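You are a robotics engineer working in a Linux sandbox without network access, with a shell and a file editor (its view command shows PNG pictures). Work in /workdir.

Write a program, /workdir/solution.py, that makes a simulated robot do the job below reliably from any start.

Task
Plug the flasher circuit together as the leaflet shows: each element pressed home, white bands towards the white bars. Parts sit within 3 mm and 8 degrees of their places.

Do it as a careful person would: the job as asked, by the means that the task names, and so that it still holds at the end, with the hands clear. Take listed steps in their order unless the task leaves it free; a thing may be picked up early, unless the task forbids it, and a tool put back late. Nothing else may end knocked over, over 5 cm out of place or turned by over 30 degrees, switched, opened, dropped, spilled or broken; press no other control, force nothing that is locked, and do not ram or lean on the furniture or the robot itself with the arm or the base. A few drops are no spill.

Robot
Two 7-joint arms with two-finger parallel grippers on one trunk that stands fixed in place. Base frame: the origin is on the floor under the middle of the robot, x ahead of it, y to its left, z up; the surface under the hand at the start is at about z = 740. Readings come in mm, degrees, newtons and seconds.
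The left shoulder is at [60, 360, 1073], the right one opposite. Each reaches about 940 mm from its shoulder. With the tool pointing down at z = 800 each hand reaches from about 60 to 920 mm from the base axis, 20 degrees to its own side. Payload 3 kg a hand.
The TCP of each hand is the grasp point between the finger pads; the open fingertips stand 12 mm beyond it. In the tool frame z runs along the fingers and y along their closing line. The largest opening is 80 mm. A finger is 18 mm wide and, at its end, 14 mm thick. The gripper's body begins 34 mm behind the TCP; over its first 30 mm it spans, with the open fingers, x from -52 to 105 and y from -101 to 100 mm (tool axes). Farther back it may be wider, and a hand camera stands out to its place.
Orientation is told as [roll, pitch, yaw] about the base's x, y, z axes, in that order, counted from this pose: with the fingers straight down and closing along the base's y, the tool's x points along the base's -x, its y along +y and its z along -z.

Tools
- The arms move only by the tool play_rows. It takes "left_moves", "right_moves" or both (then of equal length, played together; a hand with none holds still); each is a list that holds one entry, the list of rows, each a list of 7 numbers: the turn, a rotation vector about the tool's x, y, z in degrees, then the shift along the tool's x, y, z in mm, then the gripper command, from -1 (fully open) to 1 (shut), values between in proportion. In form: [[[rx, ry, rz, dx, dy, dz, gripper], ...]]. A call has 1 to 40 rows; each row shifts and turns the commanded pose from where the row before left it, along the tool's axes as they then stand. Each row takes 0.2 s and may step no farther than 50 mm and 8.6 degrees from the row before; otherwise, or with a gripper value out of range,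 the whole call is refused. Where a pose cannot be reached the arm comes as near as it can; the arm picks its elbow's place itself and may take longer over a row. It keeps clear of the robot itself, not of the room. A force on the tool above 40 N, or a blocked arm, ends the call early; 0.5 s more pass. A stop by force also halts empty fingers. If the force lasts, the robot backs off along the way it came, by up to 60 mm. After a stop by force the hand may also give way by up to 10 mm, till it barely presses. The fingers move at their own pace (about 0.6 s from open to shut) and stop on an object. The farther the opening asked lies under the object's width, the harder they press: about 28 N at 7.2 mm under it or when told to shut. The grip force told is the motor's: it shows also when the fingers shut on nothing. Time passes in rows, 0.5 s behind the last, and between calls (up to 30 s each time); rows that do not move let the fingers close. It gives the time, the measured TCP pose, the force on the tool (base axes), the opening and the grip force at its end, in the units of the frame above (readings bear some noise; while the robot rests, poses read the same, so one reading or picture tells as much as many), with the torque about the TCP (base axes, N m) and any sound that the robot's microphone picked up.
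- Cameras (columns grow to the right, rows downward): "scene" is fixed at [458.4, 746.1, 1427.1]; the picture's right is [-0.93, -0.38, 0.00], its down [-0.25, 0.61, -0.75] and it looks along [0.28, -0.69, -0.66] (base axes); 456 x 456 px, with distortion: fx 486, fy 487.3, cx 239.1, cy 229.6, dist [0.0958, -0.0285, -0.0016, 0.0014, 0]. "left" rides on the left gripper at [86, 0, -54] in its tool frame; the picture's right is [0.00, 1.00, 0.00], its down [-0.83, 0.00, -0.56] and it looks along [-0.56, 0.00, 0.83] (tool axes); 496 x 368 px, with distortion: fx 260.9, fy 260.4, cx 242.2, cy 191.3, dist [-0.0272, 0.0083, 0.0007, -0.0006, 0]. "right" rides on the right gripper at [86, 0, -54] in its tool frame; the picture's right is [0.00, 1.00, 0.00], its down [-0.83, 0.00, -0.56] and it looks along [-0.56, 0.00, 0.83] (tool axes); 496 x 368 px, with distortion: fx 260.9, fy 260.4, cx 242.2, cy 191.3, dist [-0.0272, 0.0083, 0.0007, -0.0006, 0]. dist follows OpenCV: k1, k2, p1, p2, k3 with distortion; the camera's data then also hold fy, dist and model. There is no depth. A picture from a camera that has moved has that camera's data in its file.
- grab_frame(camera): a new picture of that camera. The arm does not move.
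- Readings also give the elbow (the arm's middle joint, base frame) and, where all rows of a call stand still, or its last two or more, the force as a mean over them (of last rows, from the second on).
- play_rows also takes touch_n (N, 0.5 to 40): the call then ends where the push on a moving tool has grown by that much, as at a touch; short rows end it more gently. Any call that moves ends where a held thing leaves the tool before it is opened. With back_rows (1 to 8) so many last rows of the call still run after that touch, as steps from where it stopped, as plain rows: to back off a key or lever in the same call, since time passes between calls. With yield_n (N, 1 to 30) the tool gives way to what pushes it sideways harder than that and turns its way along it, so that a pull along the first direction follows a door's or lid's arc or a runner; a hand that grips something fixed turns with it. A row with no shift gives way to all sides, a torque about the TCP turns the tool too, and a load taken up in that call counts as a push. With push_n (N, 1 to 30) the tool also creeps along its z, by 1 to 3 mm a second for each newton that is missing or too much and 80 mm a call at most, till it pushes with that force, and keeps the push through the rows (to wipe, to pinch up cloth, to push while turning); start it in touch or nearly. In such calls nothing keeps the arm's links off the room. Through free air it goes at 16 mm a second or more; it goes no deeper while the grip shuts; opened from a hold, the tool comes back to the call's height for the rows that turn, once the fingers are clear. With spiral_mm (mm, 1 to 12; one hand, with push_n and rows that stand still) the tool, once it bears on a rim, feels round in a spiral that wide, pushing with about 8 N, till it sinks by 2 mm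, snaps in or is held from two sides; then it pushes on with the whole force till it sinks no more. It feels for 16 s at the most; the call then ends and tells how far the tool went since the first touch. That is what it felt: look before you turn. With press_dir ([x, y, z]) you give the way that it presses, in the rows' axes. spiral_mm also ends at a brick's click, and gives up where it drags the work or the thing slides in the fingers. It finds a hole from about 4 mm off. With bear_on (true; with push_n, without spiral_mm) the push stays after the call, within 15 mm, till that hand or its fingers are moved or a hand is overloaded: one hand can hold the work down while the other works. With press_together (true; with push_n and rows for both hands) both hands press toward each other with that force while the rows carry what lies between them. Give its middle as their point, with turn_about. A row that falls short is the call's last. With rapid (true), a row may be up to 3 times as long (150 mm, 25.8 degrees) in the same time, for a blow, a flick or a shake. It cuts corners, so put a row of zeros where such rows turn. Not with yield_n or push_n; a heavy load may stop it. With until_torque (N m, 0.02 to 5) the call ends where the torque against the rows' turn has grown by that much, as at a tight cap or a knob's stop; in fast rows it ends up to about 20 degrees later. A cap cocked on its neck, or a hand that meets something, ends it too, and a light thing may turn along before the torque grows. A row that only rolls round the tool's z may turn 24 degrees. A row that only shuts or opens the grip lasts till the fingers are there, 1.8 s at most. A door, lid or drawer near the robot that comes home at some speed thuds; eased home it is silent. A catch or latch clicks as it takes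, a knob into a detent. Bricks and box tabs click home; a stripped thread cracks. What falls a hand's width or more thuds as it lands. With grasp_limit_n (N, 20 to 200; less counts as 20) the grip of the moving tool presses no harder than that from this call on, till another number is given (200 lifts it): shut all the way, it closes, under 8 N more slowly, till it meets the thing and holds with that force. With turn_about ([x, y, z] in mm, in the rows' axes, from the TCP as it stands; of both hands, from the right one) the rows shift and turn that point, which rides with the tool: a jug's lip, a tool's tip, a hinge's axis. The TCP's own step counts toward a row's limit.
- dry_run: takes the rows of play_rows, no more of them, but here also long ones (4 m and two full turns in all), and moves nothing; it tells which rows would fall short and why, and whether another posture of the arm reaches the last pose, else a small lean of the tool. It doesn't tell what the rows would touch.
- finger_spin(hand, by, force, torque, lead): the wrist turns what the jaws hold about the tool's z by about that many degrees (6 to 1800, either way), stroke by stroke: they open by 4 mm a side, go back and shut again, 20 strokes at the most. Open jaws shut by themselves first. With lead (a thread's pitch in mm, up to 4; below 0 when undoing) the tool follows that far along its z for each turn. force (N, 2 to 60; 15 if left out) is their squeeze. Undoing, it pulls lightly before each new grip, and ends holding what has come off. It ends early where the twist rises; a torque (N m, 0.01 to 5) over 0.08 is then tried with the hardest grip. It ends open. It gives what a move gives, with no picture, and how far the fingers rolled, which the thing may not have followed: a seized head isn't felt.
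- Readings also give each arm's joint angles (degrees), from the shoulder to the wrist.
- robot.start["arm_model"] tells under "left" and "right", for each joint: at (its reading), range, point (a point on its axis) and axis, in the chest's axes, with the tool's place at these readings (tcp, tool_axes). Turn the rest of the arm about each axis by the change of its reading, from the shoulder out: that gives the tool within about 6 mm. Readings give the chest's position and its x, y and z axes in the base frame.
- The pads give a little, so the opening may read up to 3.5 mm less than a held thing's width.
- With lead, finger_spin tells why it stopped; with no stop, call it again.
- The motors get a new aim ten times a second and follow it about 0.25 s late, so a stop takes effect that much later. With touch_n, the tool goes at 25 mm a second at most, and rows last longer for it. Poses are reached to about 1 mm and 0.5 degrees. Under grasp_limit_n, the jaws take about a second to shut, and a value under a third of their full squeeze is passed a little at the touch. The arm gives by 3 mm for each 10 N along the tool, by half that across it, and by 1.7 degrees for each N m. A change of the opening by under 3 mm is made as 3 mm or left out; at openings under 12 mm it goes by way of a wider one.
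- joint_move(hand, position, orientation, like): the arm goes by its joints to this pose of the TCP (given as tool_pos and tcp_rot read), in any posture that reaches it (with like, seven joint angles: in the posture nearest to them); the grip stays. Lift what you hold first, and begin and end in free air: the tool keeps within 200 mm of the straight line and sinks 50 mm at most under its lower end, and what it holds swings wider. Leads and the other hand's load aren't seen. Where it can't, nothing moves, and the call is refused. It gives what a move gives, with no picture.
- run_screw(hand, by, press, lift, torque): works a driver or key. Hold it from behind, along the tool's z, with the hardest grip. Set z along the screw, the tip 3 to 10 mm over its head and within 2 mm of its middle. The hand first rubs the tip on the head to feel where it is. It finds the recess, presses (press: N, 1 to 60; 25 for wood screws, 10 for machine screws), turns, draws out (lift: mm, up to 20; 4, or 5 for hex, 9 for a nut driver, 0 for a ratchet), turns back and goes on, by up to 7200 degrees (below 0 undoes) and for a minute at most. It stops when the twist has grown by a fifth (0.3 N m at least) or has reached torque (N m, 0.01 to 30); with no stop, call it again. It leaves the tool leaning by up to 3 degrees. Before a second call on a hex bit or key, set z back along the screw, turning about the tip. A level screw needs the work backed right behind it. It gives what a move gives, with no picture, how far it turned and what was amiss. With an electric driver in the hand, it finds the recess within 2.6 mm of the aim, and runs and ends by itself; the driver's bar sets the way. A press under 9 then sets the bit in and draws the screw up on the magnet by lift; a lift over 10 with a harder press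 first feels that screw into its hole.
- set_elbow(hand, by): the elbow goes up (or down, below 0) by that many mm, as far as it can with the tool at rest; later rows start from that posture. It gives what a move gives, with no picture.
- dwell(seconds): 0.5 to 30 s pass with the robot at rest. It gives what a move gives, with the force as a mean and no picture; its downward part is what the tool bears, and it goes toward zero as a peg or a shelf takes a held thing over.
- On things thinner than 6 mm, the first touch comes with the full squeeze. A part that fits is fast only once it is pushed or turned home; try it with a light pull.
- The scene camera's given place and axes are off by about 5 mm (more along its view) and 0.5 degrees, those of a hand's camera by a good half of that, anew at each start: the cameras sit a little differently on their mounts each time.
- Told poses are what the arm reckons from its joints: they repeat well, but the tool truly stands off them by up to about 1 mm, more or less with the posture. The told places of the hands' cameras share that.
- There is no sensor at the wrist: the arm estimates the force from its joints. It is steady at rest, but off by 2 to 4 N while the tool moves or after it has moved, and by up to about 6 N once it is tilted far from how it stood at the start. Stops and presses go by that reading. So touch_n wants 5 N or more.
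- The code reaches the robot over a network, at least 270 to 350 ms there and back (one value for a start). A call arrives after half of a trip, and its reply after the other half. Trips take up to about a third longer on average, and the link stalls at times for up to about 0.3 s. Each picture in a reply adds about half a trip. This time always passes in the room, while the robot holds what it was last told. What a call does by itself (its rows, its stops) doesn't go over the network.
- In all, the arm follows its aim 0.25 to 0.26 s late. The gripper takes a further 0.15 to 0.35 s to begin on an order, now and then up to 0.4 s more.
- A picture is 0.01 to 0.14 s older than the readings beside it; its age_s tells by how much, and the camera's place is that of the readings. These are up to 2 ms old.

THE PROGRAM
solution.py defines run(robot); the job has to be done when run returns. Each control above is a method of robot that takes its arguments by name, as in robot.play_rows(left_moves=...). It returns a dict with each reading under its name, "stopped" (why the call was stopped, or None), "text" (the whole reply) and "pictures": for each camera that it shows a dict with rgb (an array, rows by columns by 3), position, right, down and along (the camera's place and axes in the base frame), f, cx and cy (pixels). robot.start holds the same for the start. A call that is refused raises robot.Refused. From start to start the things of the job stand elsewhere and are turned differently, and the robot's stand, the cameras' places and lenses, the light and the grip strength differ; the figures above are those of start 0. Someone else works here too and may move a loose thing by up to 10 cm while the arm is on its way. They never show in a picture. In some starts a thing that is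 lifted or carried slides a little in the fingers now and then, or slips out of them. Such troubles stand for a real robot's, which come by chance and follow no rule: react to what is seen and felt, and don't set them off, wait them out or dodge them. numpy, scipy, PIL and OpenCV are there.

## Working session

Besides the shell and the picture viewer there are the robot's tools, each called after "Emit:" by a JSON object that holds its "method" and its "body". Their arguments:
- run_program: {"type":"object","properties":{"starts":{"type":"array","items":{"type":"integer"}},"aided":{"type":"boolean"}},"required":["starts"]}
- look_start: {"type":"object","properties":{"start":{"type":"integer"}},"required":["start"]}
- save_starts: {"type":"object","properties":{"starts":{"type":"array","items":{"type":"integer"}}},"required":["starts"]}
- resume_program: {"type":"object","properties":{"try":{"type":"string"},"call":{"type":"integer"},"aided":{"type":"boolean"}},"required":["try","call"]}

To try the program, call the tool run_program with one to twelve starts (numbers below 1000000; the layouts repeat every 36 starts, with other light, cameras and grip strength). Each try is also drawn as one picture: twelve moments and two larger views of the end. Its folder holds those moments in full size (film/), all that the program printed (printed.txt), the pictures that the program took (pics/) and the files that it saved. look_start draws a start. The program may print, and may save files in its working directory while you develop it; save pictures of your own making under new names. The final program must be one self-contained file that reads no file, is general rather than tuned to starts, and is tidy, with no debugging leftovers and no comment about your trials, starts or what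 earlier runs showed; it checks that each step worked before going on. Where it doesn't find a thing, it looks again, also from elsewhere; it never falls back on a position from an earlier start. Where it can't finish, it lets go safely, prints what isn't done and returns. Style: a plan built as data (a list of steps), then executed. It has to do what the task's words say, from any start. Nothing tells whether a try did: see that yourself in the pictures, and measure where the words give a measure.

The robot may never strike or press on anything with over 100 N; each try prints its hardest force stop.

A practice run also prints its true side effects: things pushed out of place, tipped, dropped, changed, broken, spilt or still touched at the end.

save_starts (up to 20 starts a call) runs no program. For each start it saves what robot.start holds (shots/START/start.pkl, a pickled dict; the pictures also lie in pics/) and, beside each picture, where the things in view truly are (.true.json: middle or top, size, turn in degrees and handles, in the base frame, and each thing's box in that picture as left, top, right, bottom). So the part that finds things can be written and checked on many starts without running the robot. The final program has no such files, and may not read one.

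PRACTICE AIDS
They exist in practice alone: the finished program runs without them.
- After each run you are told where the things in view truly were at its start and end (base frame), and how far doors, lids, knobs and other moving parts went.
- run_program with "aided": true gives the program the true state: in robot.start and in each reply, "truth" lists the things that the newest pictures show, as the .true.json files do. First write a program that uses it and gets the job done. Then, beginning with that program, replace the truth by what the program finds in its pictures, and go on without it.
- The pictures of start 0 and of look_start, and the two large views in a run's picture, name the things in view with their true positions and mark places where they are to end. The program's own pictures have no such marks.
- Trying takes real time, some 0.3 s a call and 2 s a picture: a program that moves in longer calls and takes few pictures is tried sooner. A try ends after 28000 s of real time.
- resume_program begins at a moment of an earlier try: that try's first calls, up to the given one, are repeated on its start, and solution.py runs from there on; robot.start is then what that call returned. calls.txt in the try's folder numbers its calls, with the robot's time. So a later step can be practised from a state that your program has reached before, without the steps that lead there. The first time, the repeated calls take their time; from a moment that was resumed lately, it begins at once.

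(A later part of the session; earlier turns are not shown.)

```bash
        for margin, middle, (up, down) in product((25.0, 8.0), middles, self.DETOURS):
            route = self.raised(side, self.tool(side), self.joints(side), up) + middle + self.raised(side, goal, q, down) + [(goal, q)]
            postures = [self.joints(side)] + [posture for _, posture in route]
            if refusals < 3 and all(self.passable(side, a, b, shape, solids, margin) for a, b in zip(postures, postures[1:])):
                if all(self.swing(side, *leg) for leg in route):
                    return
                refusals += 1
        raise Trouble(f"no clear way for the {side} arm")
E
cat > src/60_job.py <<'E'


# ---------------------------------------------------------------- the job

# Looks for the left hand (mirrored for the right): a point in the board's frame, the distance, the tool's orientation.
BOARD_LOOKS = [((-20, 20, 0), 210, (-30, 5, 0)), ((-30, 40, 0), 210, (0, 5, 45)), ((-30, 20, 0), 200, (0, -20, 0)),
               ((-10, 20, 0), 230, (0, 10, -10)), ((-30, 30, 0), 170, (0, 8, -80))]
TABLE_LOOKS = [((110, 80, MAT), 270, (0, 0, -15)), ((100, 270, MAT), 270, (0, 5, 0)), ((50, 270, MAT), 260, (0, 5, -70)),
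               ((-50, 280, MAT), 260, (0, 22, 0)), ((-120, 270, MAT), 260, (0, 10, 60)), ((-200, 260, MAT), 260, (0, 25, 0)),
               ((-200, 70, MAT), 260, (0, 25, 0)), ((-180, 90, MAT), 260, (0, 10, -80))]
CORNER_SPOTS = [(170, 230), (170, -230), (140, 0), (60, 330), (60, -330), (-90, 330), (-90, -330), (0, 170), (0, -170),
                (0, 0), (-230, 0), (-250, 250), (-250, -250)]

# How far an element may have strayed (mm and degrees): as it lies, in the fingers (tool axes), in its seat.
LYING, HELD, SEATED = np.array([[4, 4, 0.4, 0.7, 0.7, 6], [4, 0.4, 4, 0.6, 8, 0.6], [1.5, 1.5, 2.5, 3, 3, 3]])
HOVER = 45.0


class Surprise(Trouble):
    """The board does not look as it should."""


def place_of(step):
    _, x, y, yaw = LEAFLET[step]
    return shift(x, y, 0) @ turn(Z, yaw)


class Job:
    """What is known of the elements, and the steps that change it."""

    def __init__(self, robot):
        self.arms, self.board, self.planner = Arms(robot), None, None
        self.loose, self.seated, self.views, self.doubted = [], {}, [], set()
        self.holder, self.held, self.grasp = None, None, None

    # ------------------------------------------------------------ moving

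    def parts(self, *but):
        return [part for part in self.loose + list(self.seated.values()) if part not in but]

    def nearby(self, part):
        return boxes_of(other for other in self.parts(part) if norm(other.at - part.at) < 200)

    def load(self, side):
        return inv(self.grasp.pose) @ self.held.kind.boxes if side == self.holder else np.zeros((0, 4, 4))

    def solids(self, side):
        """All that this hand has to stay clear of."""
        other = np.r_[self.arms.hand(OTHER[side]), self.arms.tool(OTHER[side]) @ self.load(OTHER[side])]
        if self.planner is None:
            return np.r_[other, [box(1500, 1500, (0, 850))]]
        return np.r_[other, self.planner.fixed, boxes_of(self.parts())]

    def go(self, side, tool, q=None, alone=True):
        if alone:
            self.park(OTHER[side])
        if q is None:
            (q,), (strain,) = self.arms.chains[side].solve(tool)
            if not np.isfinite(strain):
                raise Trouble(f"out of the {side} arm's reach")
        self.arms.travel(side, tool, q, self.solids(side), self.load(side))

    def park(self, side):
        self.go(side, tool_pose((420, 440 * OUTWARD[side], 980), (0, 0, 0)), alone=False)

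    def hover(self, side, tool, q):
        """Goes to this pose, or as near above it as leaves room for a swing."""
        self.park(OTHER[side])
        shape = np.r_[gripper(self.arms.gap(side)), self.load(side)]
        tools = np.array([shift(0, 0, up) @ tool for up in (0, 15, 30, 45, 60)])
        postures, reached = self.arms.chains[side].follow(np.tile(q, (len(tools), 1)), tools)
        best = (clearance(tools, shape, self.solids(side), 10.0) - 100 * ~reached).argmax()
        self.go(side, tools[best], postures[best])

    def release(self, side, opening):
        """Opens the fingers and draws them back."""
        self.arms.grip(side, min(80.0, opening))
        if self.holder == side:
            self.holder = self.held = self.grasp = None
        self.arms.glide(side, self.arms.tool(side) @ shift(0, 0, -STROKE))

    # ------------------------------------------------------------ seeing

    def look(self, side):
        view = self.arms.look(side)
        even_out(view, self.board)
        return view

    def visit(self, side, lookouts):
        """The views from those of these tool poses (with their postures, if known) that can be reached."""
        views = []
        for tool, q in lookouts:
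            try:
                self.go(side, tool, q)
                views.append(self.look(side))
            except Trouble as trouble:
                print(f"  a look is left out: {trouble}")
        return views

    def tour(self, side, looks):
        mirror = np.array([1, OUTWARD[side], 1])
        self.arms.grip(side, 80)
        return self.visit(side, [(aimed(apply(self.board, point * mirror), distance, rpy * mirror * OUTWARD[side]), None)
                                 for point, distance, rpy in looks])

    def close_ups(self, point, distance):
        """Three views of a point, from different directions."""
        obstacles = boxes_of(part for part in self.parts() if norm(part.at - point) > 15)
        ways = {side: self.planner.lookouts(side, point, distance, obstacles, 3) for side in SIDES}
        side = min(SIDES, key=lambda side: ways[side][0] + abs(self.arms.tool(side)[1, 3]) / 300)
        return self.visit(side, ways[side][1])

    def missing(self):
        kinds = [kind for kind, *_ in LEAFLET]
        for part in self.parts() + [self.held] * (self.held is not None):
            kinds.remove(part.kind)
        return kinds

    def take_stock(self, views):
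        """Forgets the elements that these views do not show where they were, and looks for all that are missing."""
        for part in list(self.loose):
            chosen = clear_views(views, part.at, np.r_[self.planner.fixed, self.nearby(part)])
            if len(chosen) >= 2:
                seen = refit(chosen, part, np.eye(3), LYING, self.board, self.nearby(part))
                if (seen.trust < 0.35 or not within(part.pose, seen.pose, 4.5, 10)) and part in self.loose:
                    self.examine(part)
        if views and self.missing():
            found = search(views, self.board, self.missing(), self.parts())
            self.loose += found
            for part in found:
                if part.score < CERTAIN or part.margin < 0.12:
                    self.examine(part)

    def examine(self, part):
        """Fits a lying element afresh to close views, or forgets it if they do not show it. Gives the views."""
        views = self.close_ups(part.at, 165)
        if len(views) >= 2:
            seen = fit(views, part.kind, part.at, self.board, self.nearby(part), part.pose)
            part.pose, part.score, part.margin = seen.pose, seen.score, seen.margin
            if part.score < 0.36 or any(norm(other.at - part.at) < 12 for other in self.parts(part)):
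                self.loose.remove(part)
        return views

    def survey(self):
        self.take_stock([view for side in SIDES for view in self.tour(side, TABLE_LOOKS + BOARD_LOOKS[2:4])])

    def comb(self):
        """Looks into every corner while an element is missing."""
        for x, y in CORNER_SPOTS:
            if self.missing():
                self.take_stock(self.close_ups(apply(self.board, np.array([x, y, MAT])), 190))

    def check_hold(self, views):
        """Learns from these views how the element sits in the fingers; tells whether it sits as a firm grasp should."""
        tool = views[0].tool
        expected, axes, slack = replace(self.held, pose=tool @ inv(self.grasp.pose)), tool[:3, :3], HELD
        if len(views) == 1:
            # One view does not tell distance well, so along its line of sight the element is kept where it was.
            sight = unit(np.cross(axes[:, 1], expected.at - views[0].camera[:3, 3]))
            axes, slack = tool_axes(axes[:, 1], sight), HELD * [0.1, 1, 1, 1, 1, 1]
        seen = refit(views, expected, axes, slack, self.board, boxes_of(self.parts()))
        firm = seen.trust > 0.12 and seen.margin > -0.35 and (len(views) > 1 or within(expected.pose, seen.pose, 4.5, 14))
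        self.grasp = replace(self.grasp, pose=inv(seen.pose) @ tool, rough=not firm)
        return firm

    def find_seat(self, view, step, seat):
        """Where the hand has to aim for this seat, by the sockets that its camera shows."""
        which, pixels = find_rings(view, self.board, 6.0)
        due = rings_due(view, self.board, np.r_[view.tool @ self.load(self.holder), boxes_of(self.parts())])
        lacking = np.setdiff1d(due, which)
        covered = (norm(SOCKETS[lacking] - place_of(step)[:3, 3]) < 11).any()
        if step not in self.doubted and (covered or len(lacking) > len(due) / 2):
            self.doubted.add(step)
            raise Surprise("the sockets are not to be seen where they should be")
        return view.camera @ inv(register(view, self.board, which, pixels)) @ seat

    def check_seat(self, step, views):
        """Counts an element as loose again if these views, and then closer ones, show it out of its seat."""
        part = self.seated[step]

        def sits(views, mm, degrees):
            seen = refit(views, part, np.eye(3), SEATED, self.board, self.nearby(part))
            return seen.trust > 0.25 and within(part.pose, seen.pose, mm, degrees)

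        if not (views and sits(views, 5, 10)):
            views = self.close_ups(part.at, 165)
            if len(views) >= 2 and not sits(views, 6, 15):
                self.loose.append(self.seated.pop(step))
                raise Trouble(f"the {part.kind.name} is not in its seat")

    # ------------------------------------------------------------ handling one element

    def still_held(self):
        if self.arms.gap(self.holder) < 4:
            raise Trouble(f"the {self.held.kind.name} is not in the fingers")

    def pick(self, part, option):
        side, grasp, arms = option.side, option.grasp, self.arms
        self.planner.tried.append(part.pose @ grasp.pose)
        arms.grip(side, option.opening)
        self.hover(side, part.pose @ grasp.pose @ shift(0, 0, -STROKE), option.q)
        seen = refit([self.look(side)], part, np.eye(3), LYING, self.board, self.nearby(part))
        if seen.trust > 0.3 and seen.margin > -0.2 and within(part.pose, seen.pose, 7, 12):
            part.pose = seen.pose
        elif part not in self.doubted:
            self.doubted.add(part)
            raise Trouble(f"the {part.kind.name} does not lie as expected")
        self.doubted.discard(part)
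        tool = part.pose @ grasp.pose
        if clearance(tool[None], bite(option.opening), np.r_[self.planner.fixed, self.nearby(part)])[0] < -0.7:
            raise Trouble(f"no room to grasp the {part.kind.name} so")
        arms.glide(side, tool @ shift(0, 0, -STROKE), tool, touch_n=8)
        if not within(arms.tool(side), tool, 3.5, 5):
            raise Trouble(f"the fingers did not get round the {part.kind.name}")
        gap = arms.grip(side, 0)
        self.loose.remove(part)
        self.holder, self.held = side, part
        self.grasp = replace(grasp, rough=grasp.rough or abs(gap + 0.6 - grasp.width) > 1.5)
        self.still_held()
        arms.glide(side, shift(0, 0, STROKE) @ tool, pace=15)
        self.still_held()

    def hand_over(self, grasp):
        giver, taker, arms = self.holder, OTHER[self.holder], self.arms
        meeting = self.planner.meeting(giver, self.grasp, grasp, boxes_of(self.parts()))
        if meeting is None:
            raise Trouble("the hands find no way to meet")
        at, giver_q, taker_q = meeting
        self.go(giver, at @ self.grasp.pose, giver_q)
        self.still_held()
        arms.grip(taker, grasp.width + 10)
        ready = at @ grasp.pose @ shift(0, 0, -STROKE - 20)
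        self.go(taker, ready, arms.chains[taker].follow(taker_q[None], ready[None])[0][0], alone=False)
        views = [self.look(giver), self.look(taker)]
        self.still_held()
        if not self.check_hold(views) or self.planner.takers(self.grasp, [grasp])[0] < 0.5:
            return
        tool = views[0].tool @ inv(self.grasp.pose) @ grasp.pose
        arms.glide(taker, tool @ shift(0, 0, -45))
        arms.glide(taker, tool, touch_n=8)
        if not within(arms.tool(taker), tool, 3, 5) or abs(arms.grip(taker, 0) + 0.6 - grasp.width) > 2:
            self.release(taker, grasp.width + 10)
            raise Trouble(f"the {taker} hand did not get hold of the {self.held.kind.name}")
        opening, self.holder, self.grasp = self.grasp.width + 9, taker, grasp
        self.release(giver, opening)
        self.park(giver)
        self.still_held()

    def lay(self, option):
        side, part, arms = self.holder, self.held, self.arms
        tool = option.pose @ self.grasp.pose
        self.hover(side, shift(0, 0, HOVER) @ tool, option.q)
        self.still_held()
        arms.glide(side, shift(0, 0, HOVER) @ tool, tool, touch_n=7)
        self.still_held()
        part.pose = shift(0, 0, self.board[2, 3] + TABLE - lowest(option.pose, part.kind.boxes)) @ option.pose
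        self.release(side, max(option.opening, arms.gap(side) + 8))
        self.loose.append(part)
        seen = refit([self.look(side)], part, np.eye(3), LYING, self.board, self.nearby(part))
        if seen.trust > 0.6 and seen.margin > 0.1 and abs(part.pose[2, 1]) > 0.99 and within(part.pose, seen.pose, 5, 10):
            part.pose = seen.pose
        else:
            self.examine(part)
            if part not in self.loose:
                raise Trouble(f"the {part.kind.name} did not stay where it was laid")

    def press(self, tool, spiral):
        """Feels the pins into their sockets and presses on to this tool pose; tells whether the element went home."""
        side, arms = self.holder, self.arms
        for force, width in ((22, spiral), (30, 1)):
            arms.play(side, np.zeros((3, 6)), push_n=force, spiral_mm=width, press_dir=(-tool[2, :3]).tolist())
            off = (arms.tool(side) - tool)[:3, 3]
            if "snap" in str(arms.state.get("heard")):
                return True
            if off[2] > PIN - 4:
                break
        return off[2] < 1.5 and norm(off[:2]) < 4

    def plug(self, option, step):
        side, arms, kind = self.holder, self.arms, self.held.kind
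        self.hover(side, shift(0, 0, HOVER) @ option.pose @ self.grasp.pose, option.q)
        for spiral in (3, 5):
            self.still_held()
            view = self.look(side)
            if not (self.check_hold([view]) and self.planner.plugs(side, kind, place_of(step), [self.grasp], boxes_of(self.parts()), 0.0)):
                return
            tool = self.find_seat(view, step, option.pose) @ self.grasp.pose
            arms.glide(side, shift(0, 0, HOVER) @ tool, shift(0, 0, PIN + 9) @ tool)
            self.still_held()
            arms.glide(side, shift(0, 0, PIN + 2.5) @ tool, touch_n=8)
            self.still_held()
            if self.press(tool, spiral):
                self.held.pose, self.seated[step] = option.pose, self.held
                self.release(side, option.opening)
                self.check_seat(step, [self.look(side)])
                return self.planner.tried.clear()
            arms.glide(side, shift(0, 0, HOVER) @ tool, pace=12)
        raise Trouble(f"the {kind.name} does not go home")

    def carry(self, errand, step):
        """Makes the cheapest next move with the held element, till it is out of the hands."""
        actions = {"pass": self.hand_over, "lay": self.lay, "plug": lambda option: self.plug(option, step)}
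        for _ in range(5):
            moves = errand.onward(self.holder, self.grasp, self.held.pose)[1]
            if not moves:
                break
            move, how = moves[0]
            actions[move](how)
            if self.held is None:
                return
        raise Trouble(f"no way on with the {self.held.kind.name}")

    def put_down(self):
        """Lays whatever is held on the free table."""
        self.grasp = replace(self.grasp, rough=True)
        options = [option for spot in self.planner.free_spots(self.parts())[:24:8]
                   for option in self.planner.lays(self.holder, self.held.kind, self.grasp, spot, boxes_of(self.parts()))]
        if not options:
            raise Trouble(f"no place to lay the {self.held.kind.name} down")
        self.lay(min(options, key=lambda option: option.cost))

    def free_the_hands(self):
        """Gets both hands away from whatever they are near, and empty."""
        arms = self.arms
        if self.held is not None and arms.gap(self.holder) < 4:
            self.holder = self.held = self.grasp = None
        for side in sorted(SIDES, key=lambda side: side == self.holder):
            tool = arms.tool(side)
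            if side == self.holder:
                if tool[2, 3] < self.board[2, 3] + 50:
                    arms.glide(side, shift(0, 0, HOVER) @ tool, pace=12)
                self.put_down()
            elif clearance(tool[None], gripper(arms.gap(side)), self.solids(side), 25.0)[0] < 12:
                self.release(side, arms.gap(side) + 8 * (arms.openings[side] == 0))

    def recover(self, part, trouble):
        """After a trouble: frees the hands, and finds out anew how things lie."""
        near = part.at if self.holder is None else self.arms.tool(self.holder)[:3, 3]
        handled = self.held is not None
        self.free_the_hands()
        if part in self.loose and not handled:
            self.take_stock(self.examine(part))
        if self.missing():
            self.take_stock(self.close_ups(np.r_[near[:2], self.board[2, 3] + MAT], 250))
        if self.missing() or isinstance(trouble, Surprise):
            self.survey()

    def attempt(self, part, errand, moves, step=None):
        """Picks the element up and carries it on; whatever happens, ends with empty hands."""
        print(f"  {part.kind.name}, {moves[0][1].side} hand: {', '.join(move for move, _ in moves)}")
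        try:
            self.pick(part, moves[0][1])
            self.carry(errand, step)
        except Trouble as trouble:
            for _ in range(3):
                print(f"  {trouble}")
                try:
                    return self.recover(part, trouble)
                except Trouble as another:
                    trouble = another
            raise trouble

    def set_aside(self, part):
        """Moves an element to the free table; tells whether there was a way."""
        errand = Errand(self.planner, part.kind, None, self.parts(part))
        moves = errand.route(part)[1]
        if moves:
            self.attempt(part, errand, moves)
        return bool(moves)

    def in_the_way(self, part, cost, step):
        """The other loose elements that should be moved before this one goes to its place."""
        place = (self.board @ place_of(step))[:3, 3]
        for other in sorted(self.loose, key=lambda other: min(norm(other.at - part.at), norm(other.at - place)))[:5]:
            if other is not part:
                if norm(other.at - place) < 55 and (abs(apply(inv(self.board), other.at)[:2]) < (105, 147)).all():
                    yield other
                elif cost > 12 and Errand(self.planner, part.kind, place_of(step), self.parts(part, other)).route(part)[0] < cost - 2:
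                    yield other

    # ------------------------------------------------------------ the plan's steps

    def find_the_board(self):
        views = []
        for x, y in ((540, 200), (600, 120), (480, 280)):
            for side in SIDES:
                self.go(side, tool_pose((x, y * OUTWARD[side], 1000), (0, 0, -25 * OUTWARD[side])), alone=False)
                views.append((side, self.arms.look(side)))
            self.board = find_board([view for _, view in views[-2:]])
            if self.board is not None:
                self.planner, self.views = Planner(self.arms.chains, self.board), views
                return
        raise Trouble("the board is not to be seen")

    def calibrate_cameras(self):
        arms, shots, others = self.arms, self.views, []
        for side in SIDES:
            shots += [(side, view) for view in self.tour(side, BOARD_LOOKS)]
            others += [(side, view) for view in self.tour(side, TABLE_LOOKS)]
        self.board, arms.mounts, arms.offsets = calibrate(shots, self.board)
        self.planner, self.views = Planner(arms.chains, self.board), [view for _, view in shots + others]
        for side, view in shots + others:
            view.tool = shift(arms.offsets[side]) @ view.tool
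            view.camera = view.tool @ arms.mounts[side]
            even_out(view, self.board)

    def find_the_elements(self):
        self.take_stock(self.views)
        self.views = []
        self.comb()

    def make_room(self):
        """Sets aside the elements that the growing circuit would shut in."""
        for part in list(self.loose):
            if part in self.loose and (abs(apply(inv(self.board), part.at)[:2]) < (210, 260)).all():
                last = max(k for k, (kind, *_) in enumerate(LEAFLET) if kind is part.kind)
                built = [Part(LEAFLET[k][0], self.planner.seats(LEAFLET[k][0], place_of(k))[0]) for k in range(last)]
                later = Errand(self.planner, part.kind, None, built).route(part)[0]
                if later > 10.5 and Errand(self.planner, part.kind, None, self.parts(part)).route(part)[0] < later - 1:
                    self.set_aside(part)

    def place(self, step):
        kind = LEAFLET[step][0]
        for _ in range(10):
            if step in self.seated:
                return
            for look in (self.survey, self.comb):
                if all(part.kind is not kind for part in self.loose):
                    look()
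            routes = []
            for part in self.loose:
                if part.kind is kind:
                    errand = Errand(self.planner, kind, place_of(step), self.parts(part))
                    routes.append((*errand.route(part), part, errand))
            if not routes:
                raise Trouble(f"no {kind.name} is to be seen")
            cost, moves, part, errand = min(routes, key=lambda route: route[0])
            if not any(self.set_aside(other) for other in self.in_the_way(part, cost, step)):
                if moves:
                    self.attempt(part, errand, moves, step)
                else:
                    self.planner.tried.append(part.pose)
                    self.take_stock(self.examine(part))
        if step not in self.seated:
            raise Trouble(f"the {kind.name} could not be plugged in")

    def check_the_circuit(self):
        views = [view for side in SIDES for view in self.tour(side, BOARD_LOOKS[1:4])]
        for step, part in list(self.seated.items()):
            try:
                self.check_seat(step, clear_views(views, part.at + 8 * Z, self.nearby(part)))
            except Trouble as trouble:
                print(f"  {trouble}")
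                self.recover(part, trouble)

    def withdraw(self):
        try:
            if self.planner is not None:
                self.free_the_hands()
        finally:
            if self.held is not None:
                self.arms.glide(self.holder, shift(0, 0, -250) @ self.arms.tool(self.holder), touch_n=7)
                self.release(self.holder, self.arms.gap(self.holder) + 10)
            for side in SIDES:
                self.park(side)


# The plan: each entry holds a step and its arguments. The job cannot go on without the steps that prepare it.
PREPARATION = [(Job.find_the_board,), (Job.calibrate_cameras,)]
PLUGGING = [(Job.place, step) for step in range(len(LEAFLET))]
PLAN = [*PREPARATION, (Job.find_the_elements,), (Job.make_room,), *PLUGGING, (Job.check_the_circuit,), *PLUGGING]


def carry_out(job, action, *arguments):
    """Runs one step of the plan; tells whether it worked."""
    try:
        action(job, *arguments)
    except Trouble as trouble:
        print(f"Step {action.__name__} failed: {trouble}")
        return False
    return True


def run(robot):
    job = Job(robot)
    for entry in PLAN:
        if not carry_out(job, *entry) and (entry in PREPARATION or job.held is not None):
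            break
    carry_out(job, Job.withdraw)
    undone = [f"{kind.name} at ({x}, {y})" for step, (kind, x, y, _) in enumerate(LEAFLET) if step not in job.seated]
    print("Not done: " + ", ".join(undone) if undone else "All elements are plugged in.")
E
export OMP_NUM_THREADS=1; (python t_plan.py 0 1 2 3 4 5 10 11 > v/p1.txt 2>&1 &); python t_plan.py 13 14 15 19 25 30 31 34 > v/p2.txt 2>&1; sleep 20; cat v/p1.txt v/p2.txt | cut -c1-420
```

```text
0 24s {'pass-plug': 6, 'lay': 7, 'plug': 3} link[152.  33.] 11.5 L~[0.9 0.  0.3] f3.2 t27 lay | orange[ -56. -319.] 10.5 R~[0.8 0.  0.6] f2.5 t14 lay | capaci[ 31. 309.] 10.5 L~[0. 0. 1.] f2.7 t5 lay | transi[  93. -245.] 10.7 R~[0.2 0.  1. ] f2.6 t6 lay | transi[137. 160.] 12.2 L~[0.5 0.  0.9] f3.9 t10 lay
1 24s {'lay': 8, 'plug': 2, 'pass-plug': 5, 'pass-lay': 1} link[-18. 313.] 10.2 L~[1.  0.  0.1] f1.9 t2 lay | orange[ 44. 163.] 8.7 L~[1.  0.  0.2] f1.2 t0 lay | orange[ -26. -231.] 9.0 R~[0.9 0.  0.3] f1.5 t1 lay | capaci[-19. 247.] 10.0 L~[0. 0. 1.] f2.3 t0 lay | capaci[134.  64.] 12.2 L~[1.  0.1 0.1] f2.6 t33 lay | transi[145. 147.] 13.5 L~[0.8 0.  0.6] f3.3 t30 lay | green [-25. 200.] 9.6 L(1,0,1) pass lay | diod
2 19s {'pass-plug': 4, 'lay': 6, 'plug': 6} link[-285. -267.] 9.5 R~[1.  0.3 0. ] f1.4 t4 lay | yellow[  33. -169.] 9.3 R~[0.9 0.  0.5] f1.7 t0 lay | orange[ 108. -329.] 11.0 R~[0. 0. 1.] f3.0 t12 lay | transi[ -36. -317.] 9.7 R(0,60,-1) lay
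3 26s {'pass-plug': 4, 'lay': 8, 'plug': 3, 'pass-pass-plug': 1} orange[ -42. -243.] 10.3 R~[0. 0. 1.] f2.5 t0 lay | capaci[ 42. 236.] 10.2 L~[0. 0. 1.] f2.4 t0 lay | capaci[ 123. -162.] 10.6 R~[1.  0.2 0. ] f2.6 t11 lay | transi[  59. -300.] 8.8 R~[1.  0.  0.3] f1.4 t0 lay | transi[111. 172.] 11.2 L~[0.  0.1 1. ] f3.0 t5 lay | red la[-163. -321.] 10.3 R~[0.7 0.  0.7] f2.4 t3 lay
4 24s {'plug': 1, 'pass-plug': 8, 'lay': 7} orange[130. 170.] 11.7 L~[1.  0.1 0. ] f3.0 t11 lay | capaci[ 118. -163.] 9.9 R~[1.  0.1 0. ] f1.6 t18 lay | transi[123.  58.] 8.1 L~[1. 0. 0.] f0.6 t3 lay | transi[149. -20.] 9.2 L~[1.  0.  0.2] f1.5 t23 lay | green [-21. 166.] 9.3 L~[0.9 0.  0.4] f1.6 t6 lay | diode[  59. -315.] 10.5 R~[0.9 0.  0.5] f2.3 t31 lay
5 22s {'pass-plug': 5, 'plug': 4, 'lay': 7} orange[ 162. -326.] 9.0 R~[1.  0.1 0. ] f1.0 t6 lay | orange[ 85. 167.] 9.3 L~[0.9 0.  0.5] f1.5 t1 lay | capaci[112. 242.] 10.1 L~[0. 0. 1.] f2.3 t1 lay | transi[  11. -325.] 9.2 R~[0.9 0.  0.4] f1.7 t8 lay | transi[143.  93.] 10.2 L~[0. 0. 1.] f2.2 t4 lay | key[-127.  175.] 8.9 L~[0.9 0.  0.3] f1.5 t2 lay | supply[183. 259.] 9.7 L~[0.  0.8 0.6] f1.3 t17 lay
10 20s {'lay': 8, 'pass-plug': 5, 'plug': 3} link[-177. -123.] 10.5 R~[0. 0. 1.] f2.5 t29 lay | transi[ 184. -322.] 9.5 R~[0.9 0.  0.4] f1.5 t6 lay | transi[137. 145.] 9.6 L~[0. 0. 1.] f2.0 t0 lay | red la[ -68. -166.] 9.4 R~[0.9 0.  0.5] f1.8 t1 lay | green [ 49. 172.] 10.3 L~[0.2 0.  1. ] f2.6 t0 lay
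11 23s {'lay': 7, 'plug': 6, 'pass-plug': 3} link[-21. 311.] 11.9 L~[0.  0.1 1. ] f3.7 t6 lay | orange[  48. -353.] 9.4 R~[1.  0.1 0. ] f1.1 t17 lay | capaci[ 140. -111.] 9.5 L~[1.  0.  0.1] f0.9 t23 lay | transi[   7. -320.] 9.9 R~[0. 0. 1.] f2.1 t16 lay
13 26s {'lay': 8, 'pass-plug': 5, 'plug': 2} link[-101. -252.] 9.6 R~[1. 0. 0.] f1.8 t1 lay | orange[ 46. 238.] 8.8 L~[1.  0.  0.3] f1.3 t1 lay | capaci[  72. -164.] 10.3 R~[0.8 0.  0.6] f2.2 t3 lay | transi[ 181. -296.] 9.0 R~[1.  0.1 0. ] f1.0 t5 lay | transi[131. 171.] 9.9 L~[1.  0.  0.2] f1.5 t38 lay | fuse[   6. -168.] 10.9 R~[0.6 0.  0.8] f3.0 t0 lay | diode[  38. -245.] 9.8 R~[0.9 0.  0.5] f1.9 t16 lay
14 16s {'pass-plug': 3, 'lay': 11, 'plug': 2} yellow[  21. -228.] 10.1 R~[0. 0. 1.] f2.4 t0 lay | orange[ 158. -323.] 8.7 R~[1.  0.  0.3] f1.3 t4 lay | capaci[ 20. 243.] 11.7 L~[0.4 0.  0.9] f3.4 t0 lay | capaci[ 134. -159.] 12.1 R~[0.9 0.  0.5] f3.1 t30 lay | transi[  73. -329.] 10.1 R~[0.9 0.  0.5] f1.9 t38 lay
15 20s {'pass-plug': 8, 'lay': 6, 'plug': 2} link[174. 232.] 10.7 L~[0. 0. 1.] f2.3 t0 lay | capaci[-38. 310.] 9.1 L~[0.9 0.  0.3] f1.5 t0 lay | capaci[ 144. -139.] 10.3 R~[0. 0. 1.] f2.5 t1 lay | transi[ 92. 168.] 9.0 L~[0. 0. 1.] f1.5 t1 lay | red la[-136. -174.] 9.7 R~[0.9 0.  0.5] f1.9 t1 lay | fuse[ -15. -161.] 9.3 R~[0.9 0.  0.4] f1.6 t0 lay
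19 24s {'pass-plug': 6, 'plug': 4, 'lay': 6} capaci[ 144. -130.] 10.1 R~[0.8 0.  0.5] f2.2 t16 lay | transi[ 137. -235.] 9.2 R~[1.  0.  0.2] f1.3 t30 lay | green [-34. 165.] 8.9 L~[1.  0.  0.3] f1.4 t3 lay | diode[ 114. -329.] 10.1 R~[1.  0.  0.3] f1.5 t17 lay
25 19s {'lay': 5, 'pass-plug': 6, 'plug': 5} link[-135. -226.] 9.4 R~[1. 0. 0.] f1.5 t3 lay | link[ 11. 244.] 12.2 L~[0.9 0.  0.4] f2.5 t1 lay | transi[ 166. -306.] 9.1 R~[0.9 0.  0.4] f1.6 t4 lay | diode[  93. -340.] 11.1 R~[0. 0. 1.] f2.8 t25 lay
30 26s {'pass-plug': 7, 'lay': 9} link[149.  -6.] 11.3 L~[0. 0. 1.] f3.3 t16 lay | yellow[  33. -163.] 9.9 L~[0. 0. 1.] f2.1 t1 lay | yellow[-100.  238.] 10.1 L~[0. 0. 1.] f2.4 t0 lay | orange[  -9. -247.] 10.3 R~[0. 0. 1.] f2.5 t1 lay | capaci[ 135. -107.] 10.5 R~[0. 0. 1.] f2.3 t0 lay | transi[  11. -335.] 11.5 R~[0.1 0.1 1. ] f2.7 t30 lay | diode[  56. -335.] 11.0 R~[0. 0. 1.] f3.0 t16 lay
31 24s {'lay': 9, 'pass-plug': 5, 'plug': 2} link[-129. -175.] 10.7 L~[0. 0. 1.] f2.8 t0 lay | yellow[147. -67.] 10.3 R~[0.9 0.  0.3] f1.6 t27 lay | orange[  27. -332.] 8.9 R~[1.  0.  0.3] f1.4 t7 lay | capaci[ 103. -171.] 11.0 R~[0.  0.1 1. ] f2.9 t20 lay | red la[-114. -308.] 10.7 R~[0.2 0.  1. ] f2.8 t3 lay | green [ 10. 163.] 8.7 L~[1.  0.  0.3] f1.3 t2 lay
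34 22s {'lay': 11, 'plug': 3, 'pass-plug': 2} link[ 75. 240.] 10.1 L~[1.  0.  0.3] f2.3 t1 lay | orange[132.  56.] 9.1 L~[0.9 0.  0.4] f1.5 t0 lay | orange[ -21. -352.] 9.5 R~[1.  0.1 0.2] f1.3 t23 lay | capaci[-16. 307.] 10.2 L~[0.8 0.  0.6] f2.0 t0 lay | transi[ 157. -304.] 8.4 R~[1.  0.  0.1] f1.1 t7 lay | red la[-110. -235.] 8.9 R~[1.  0.  0.3] f1.3 t3 lay | fuse[ 136. -227.] 10.8 R~[0.1 0.  1. ] f2.9 t1 lay | su
```

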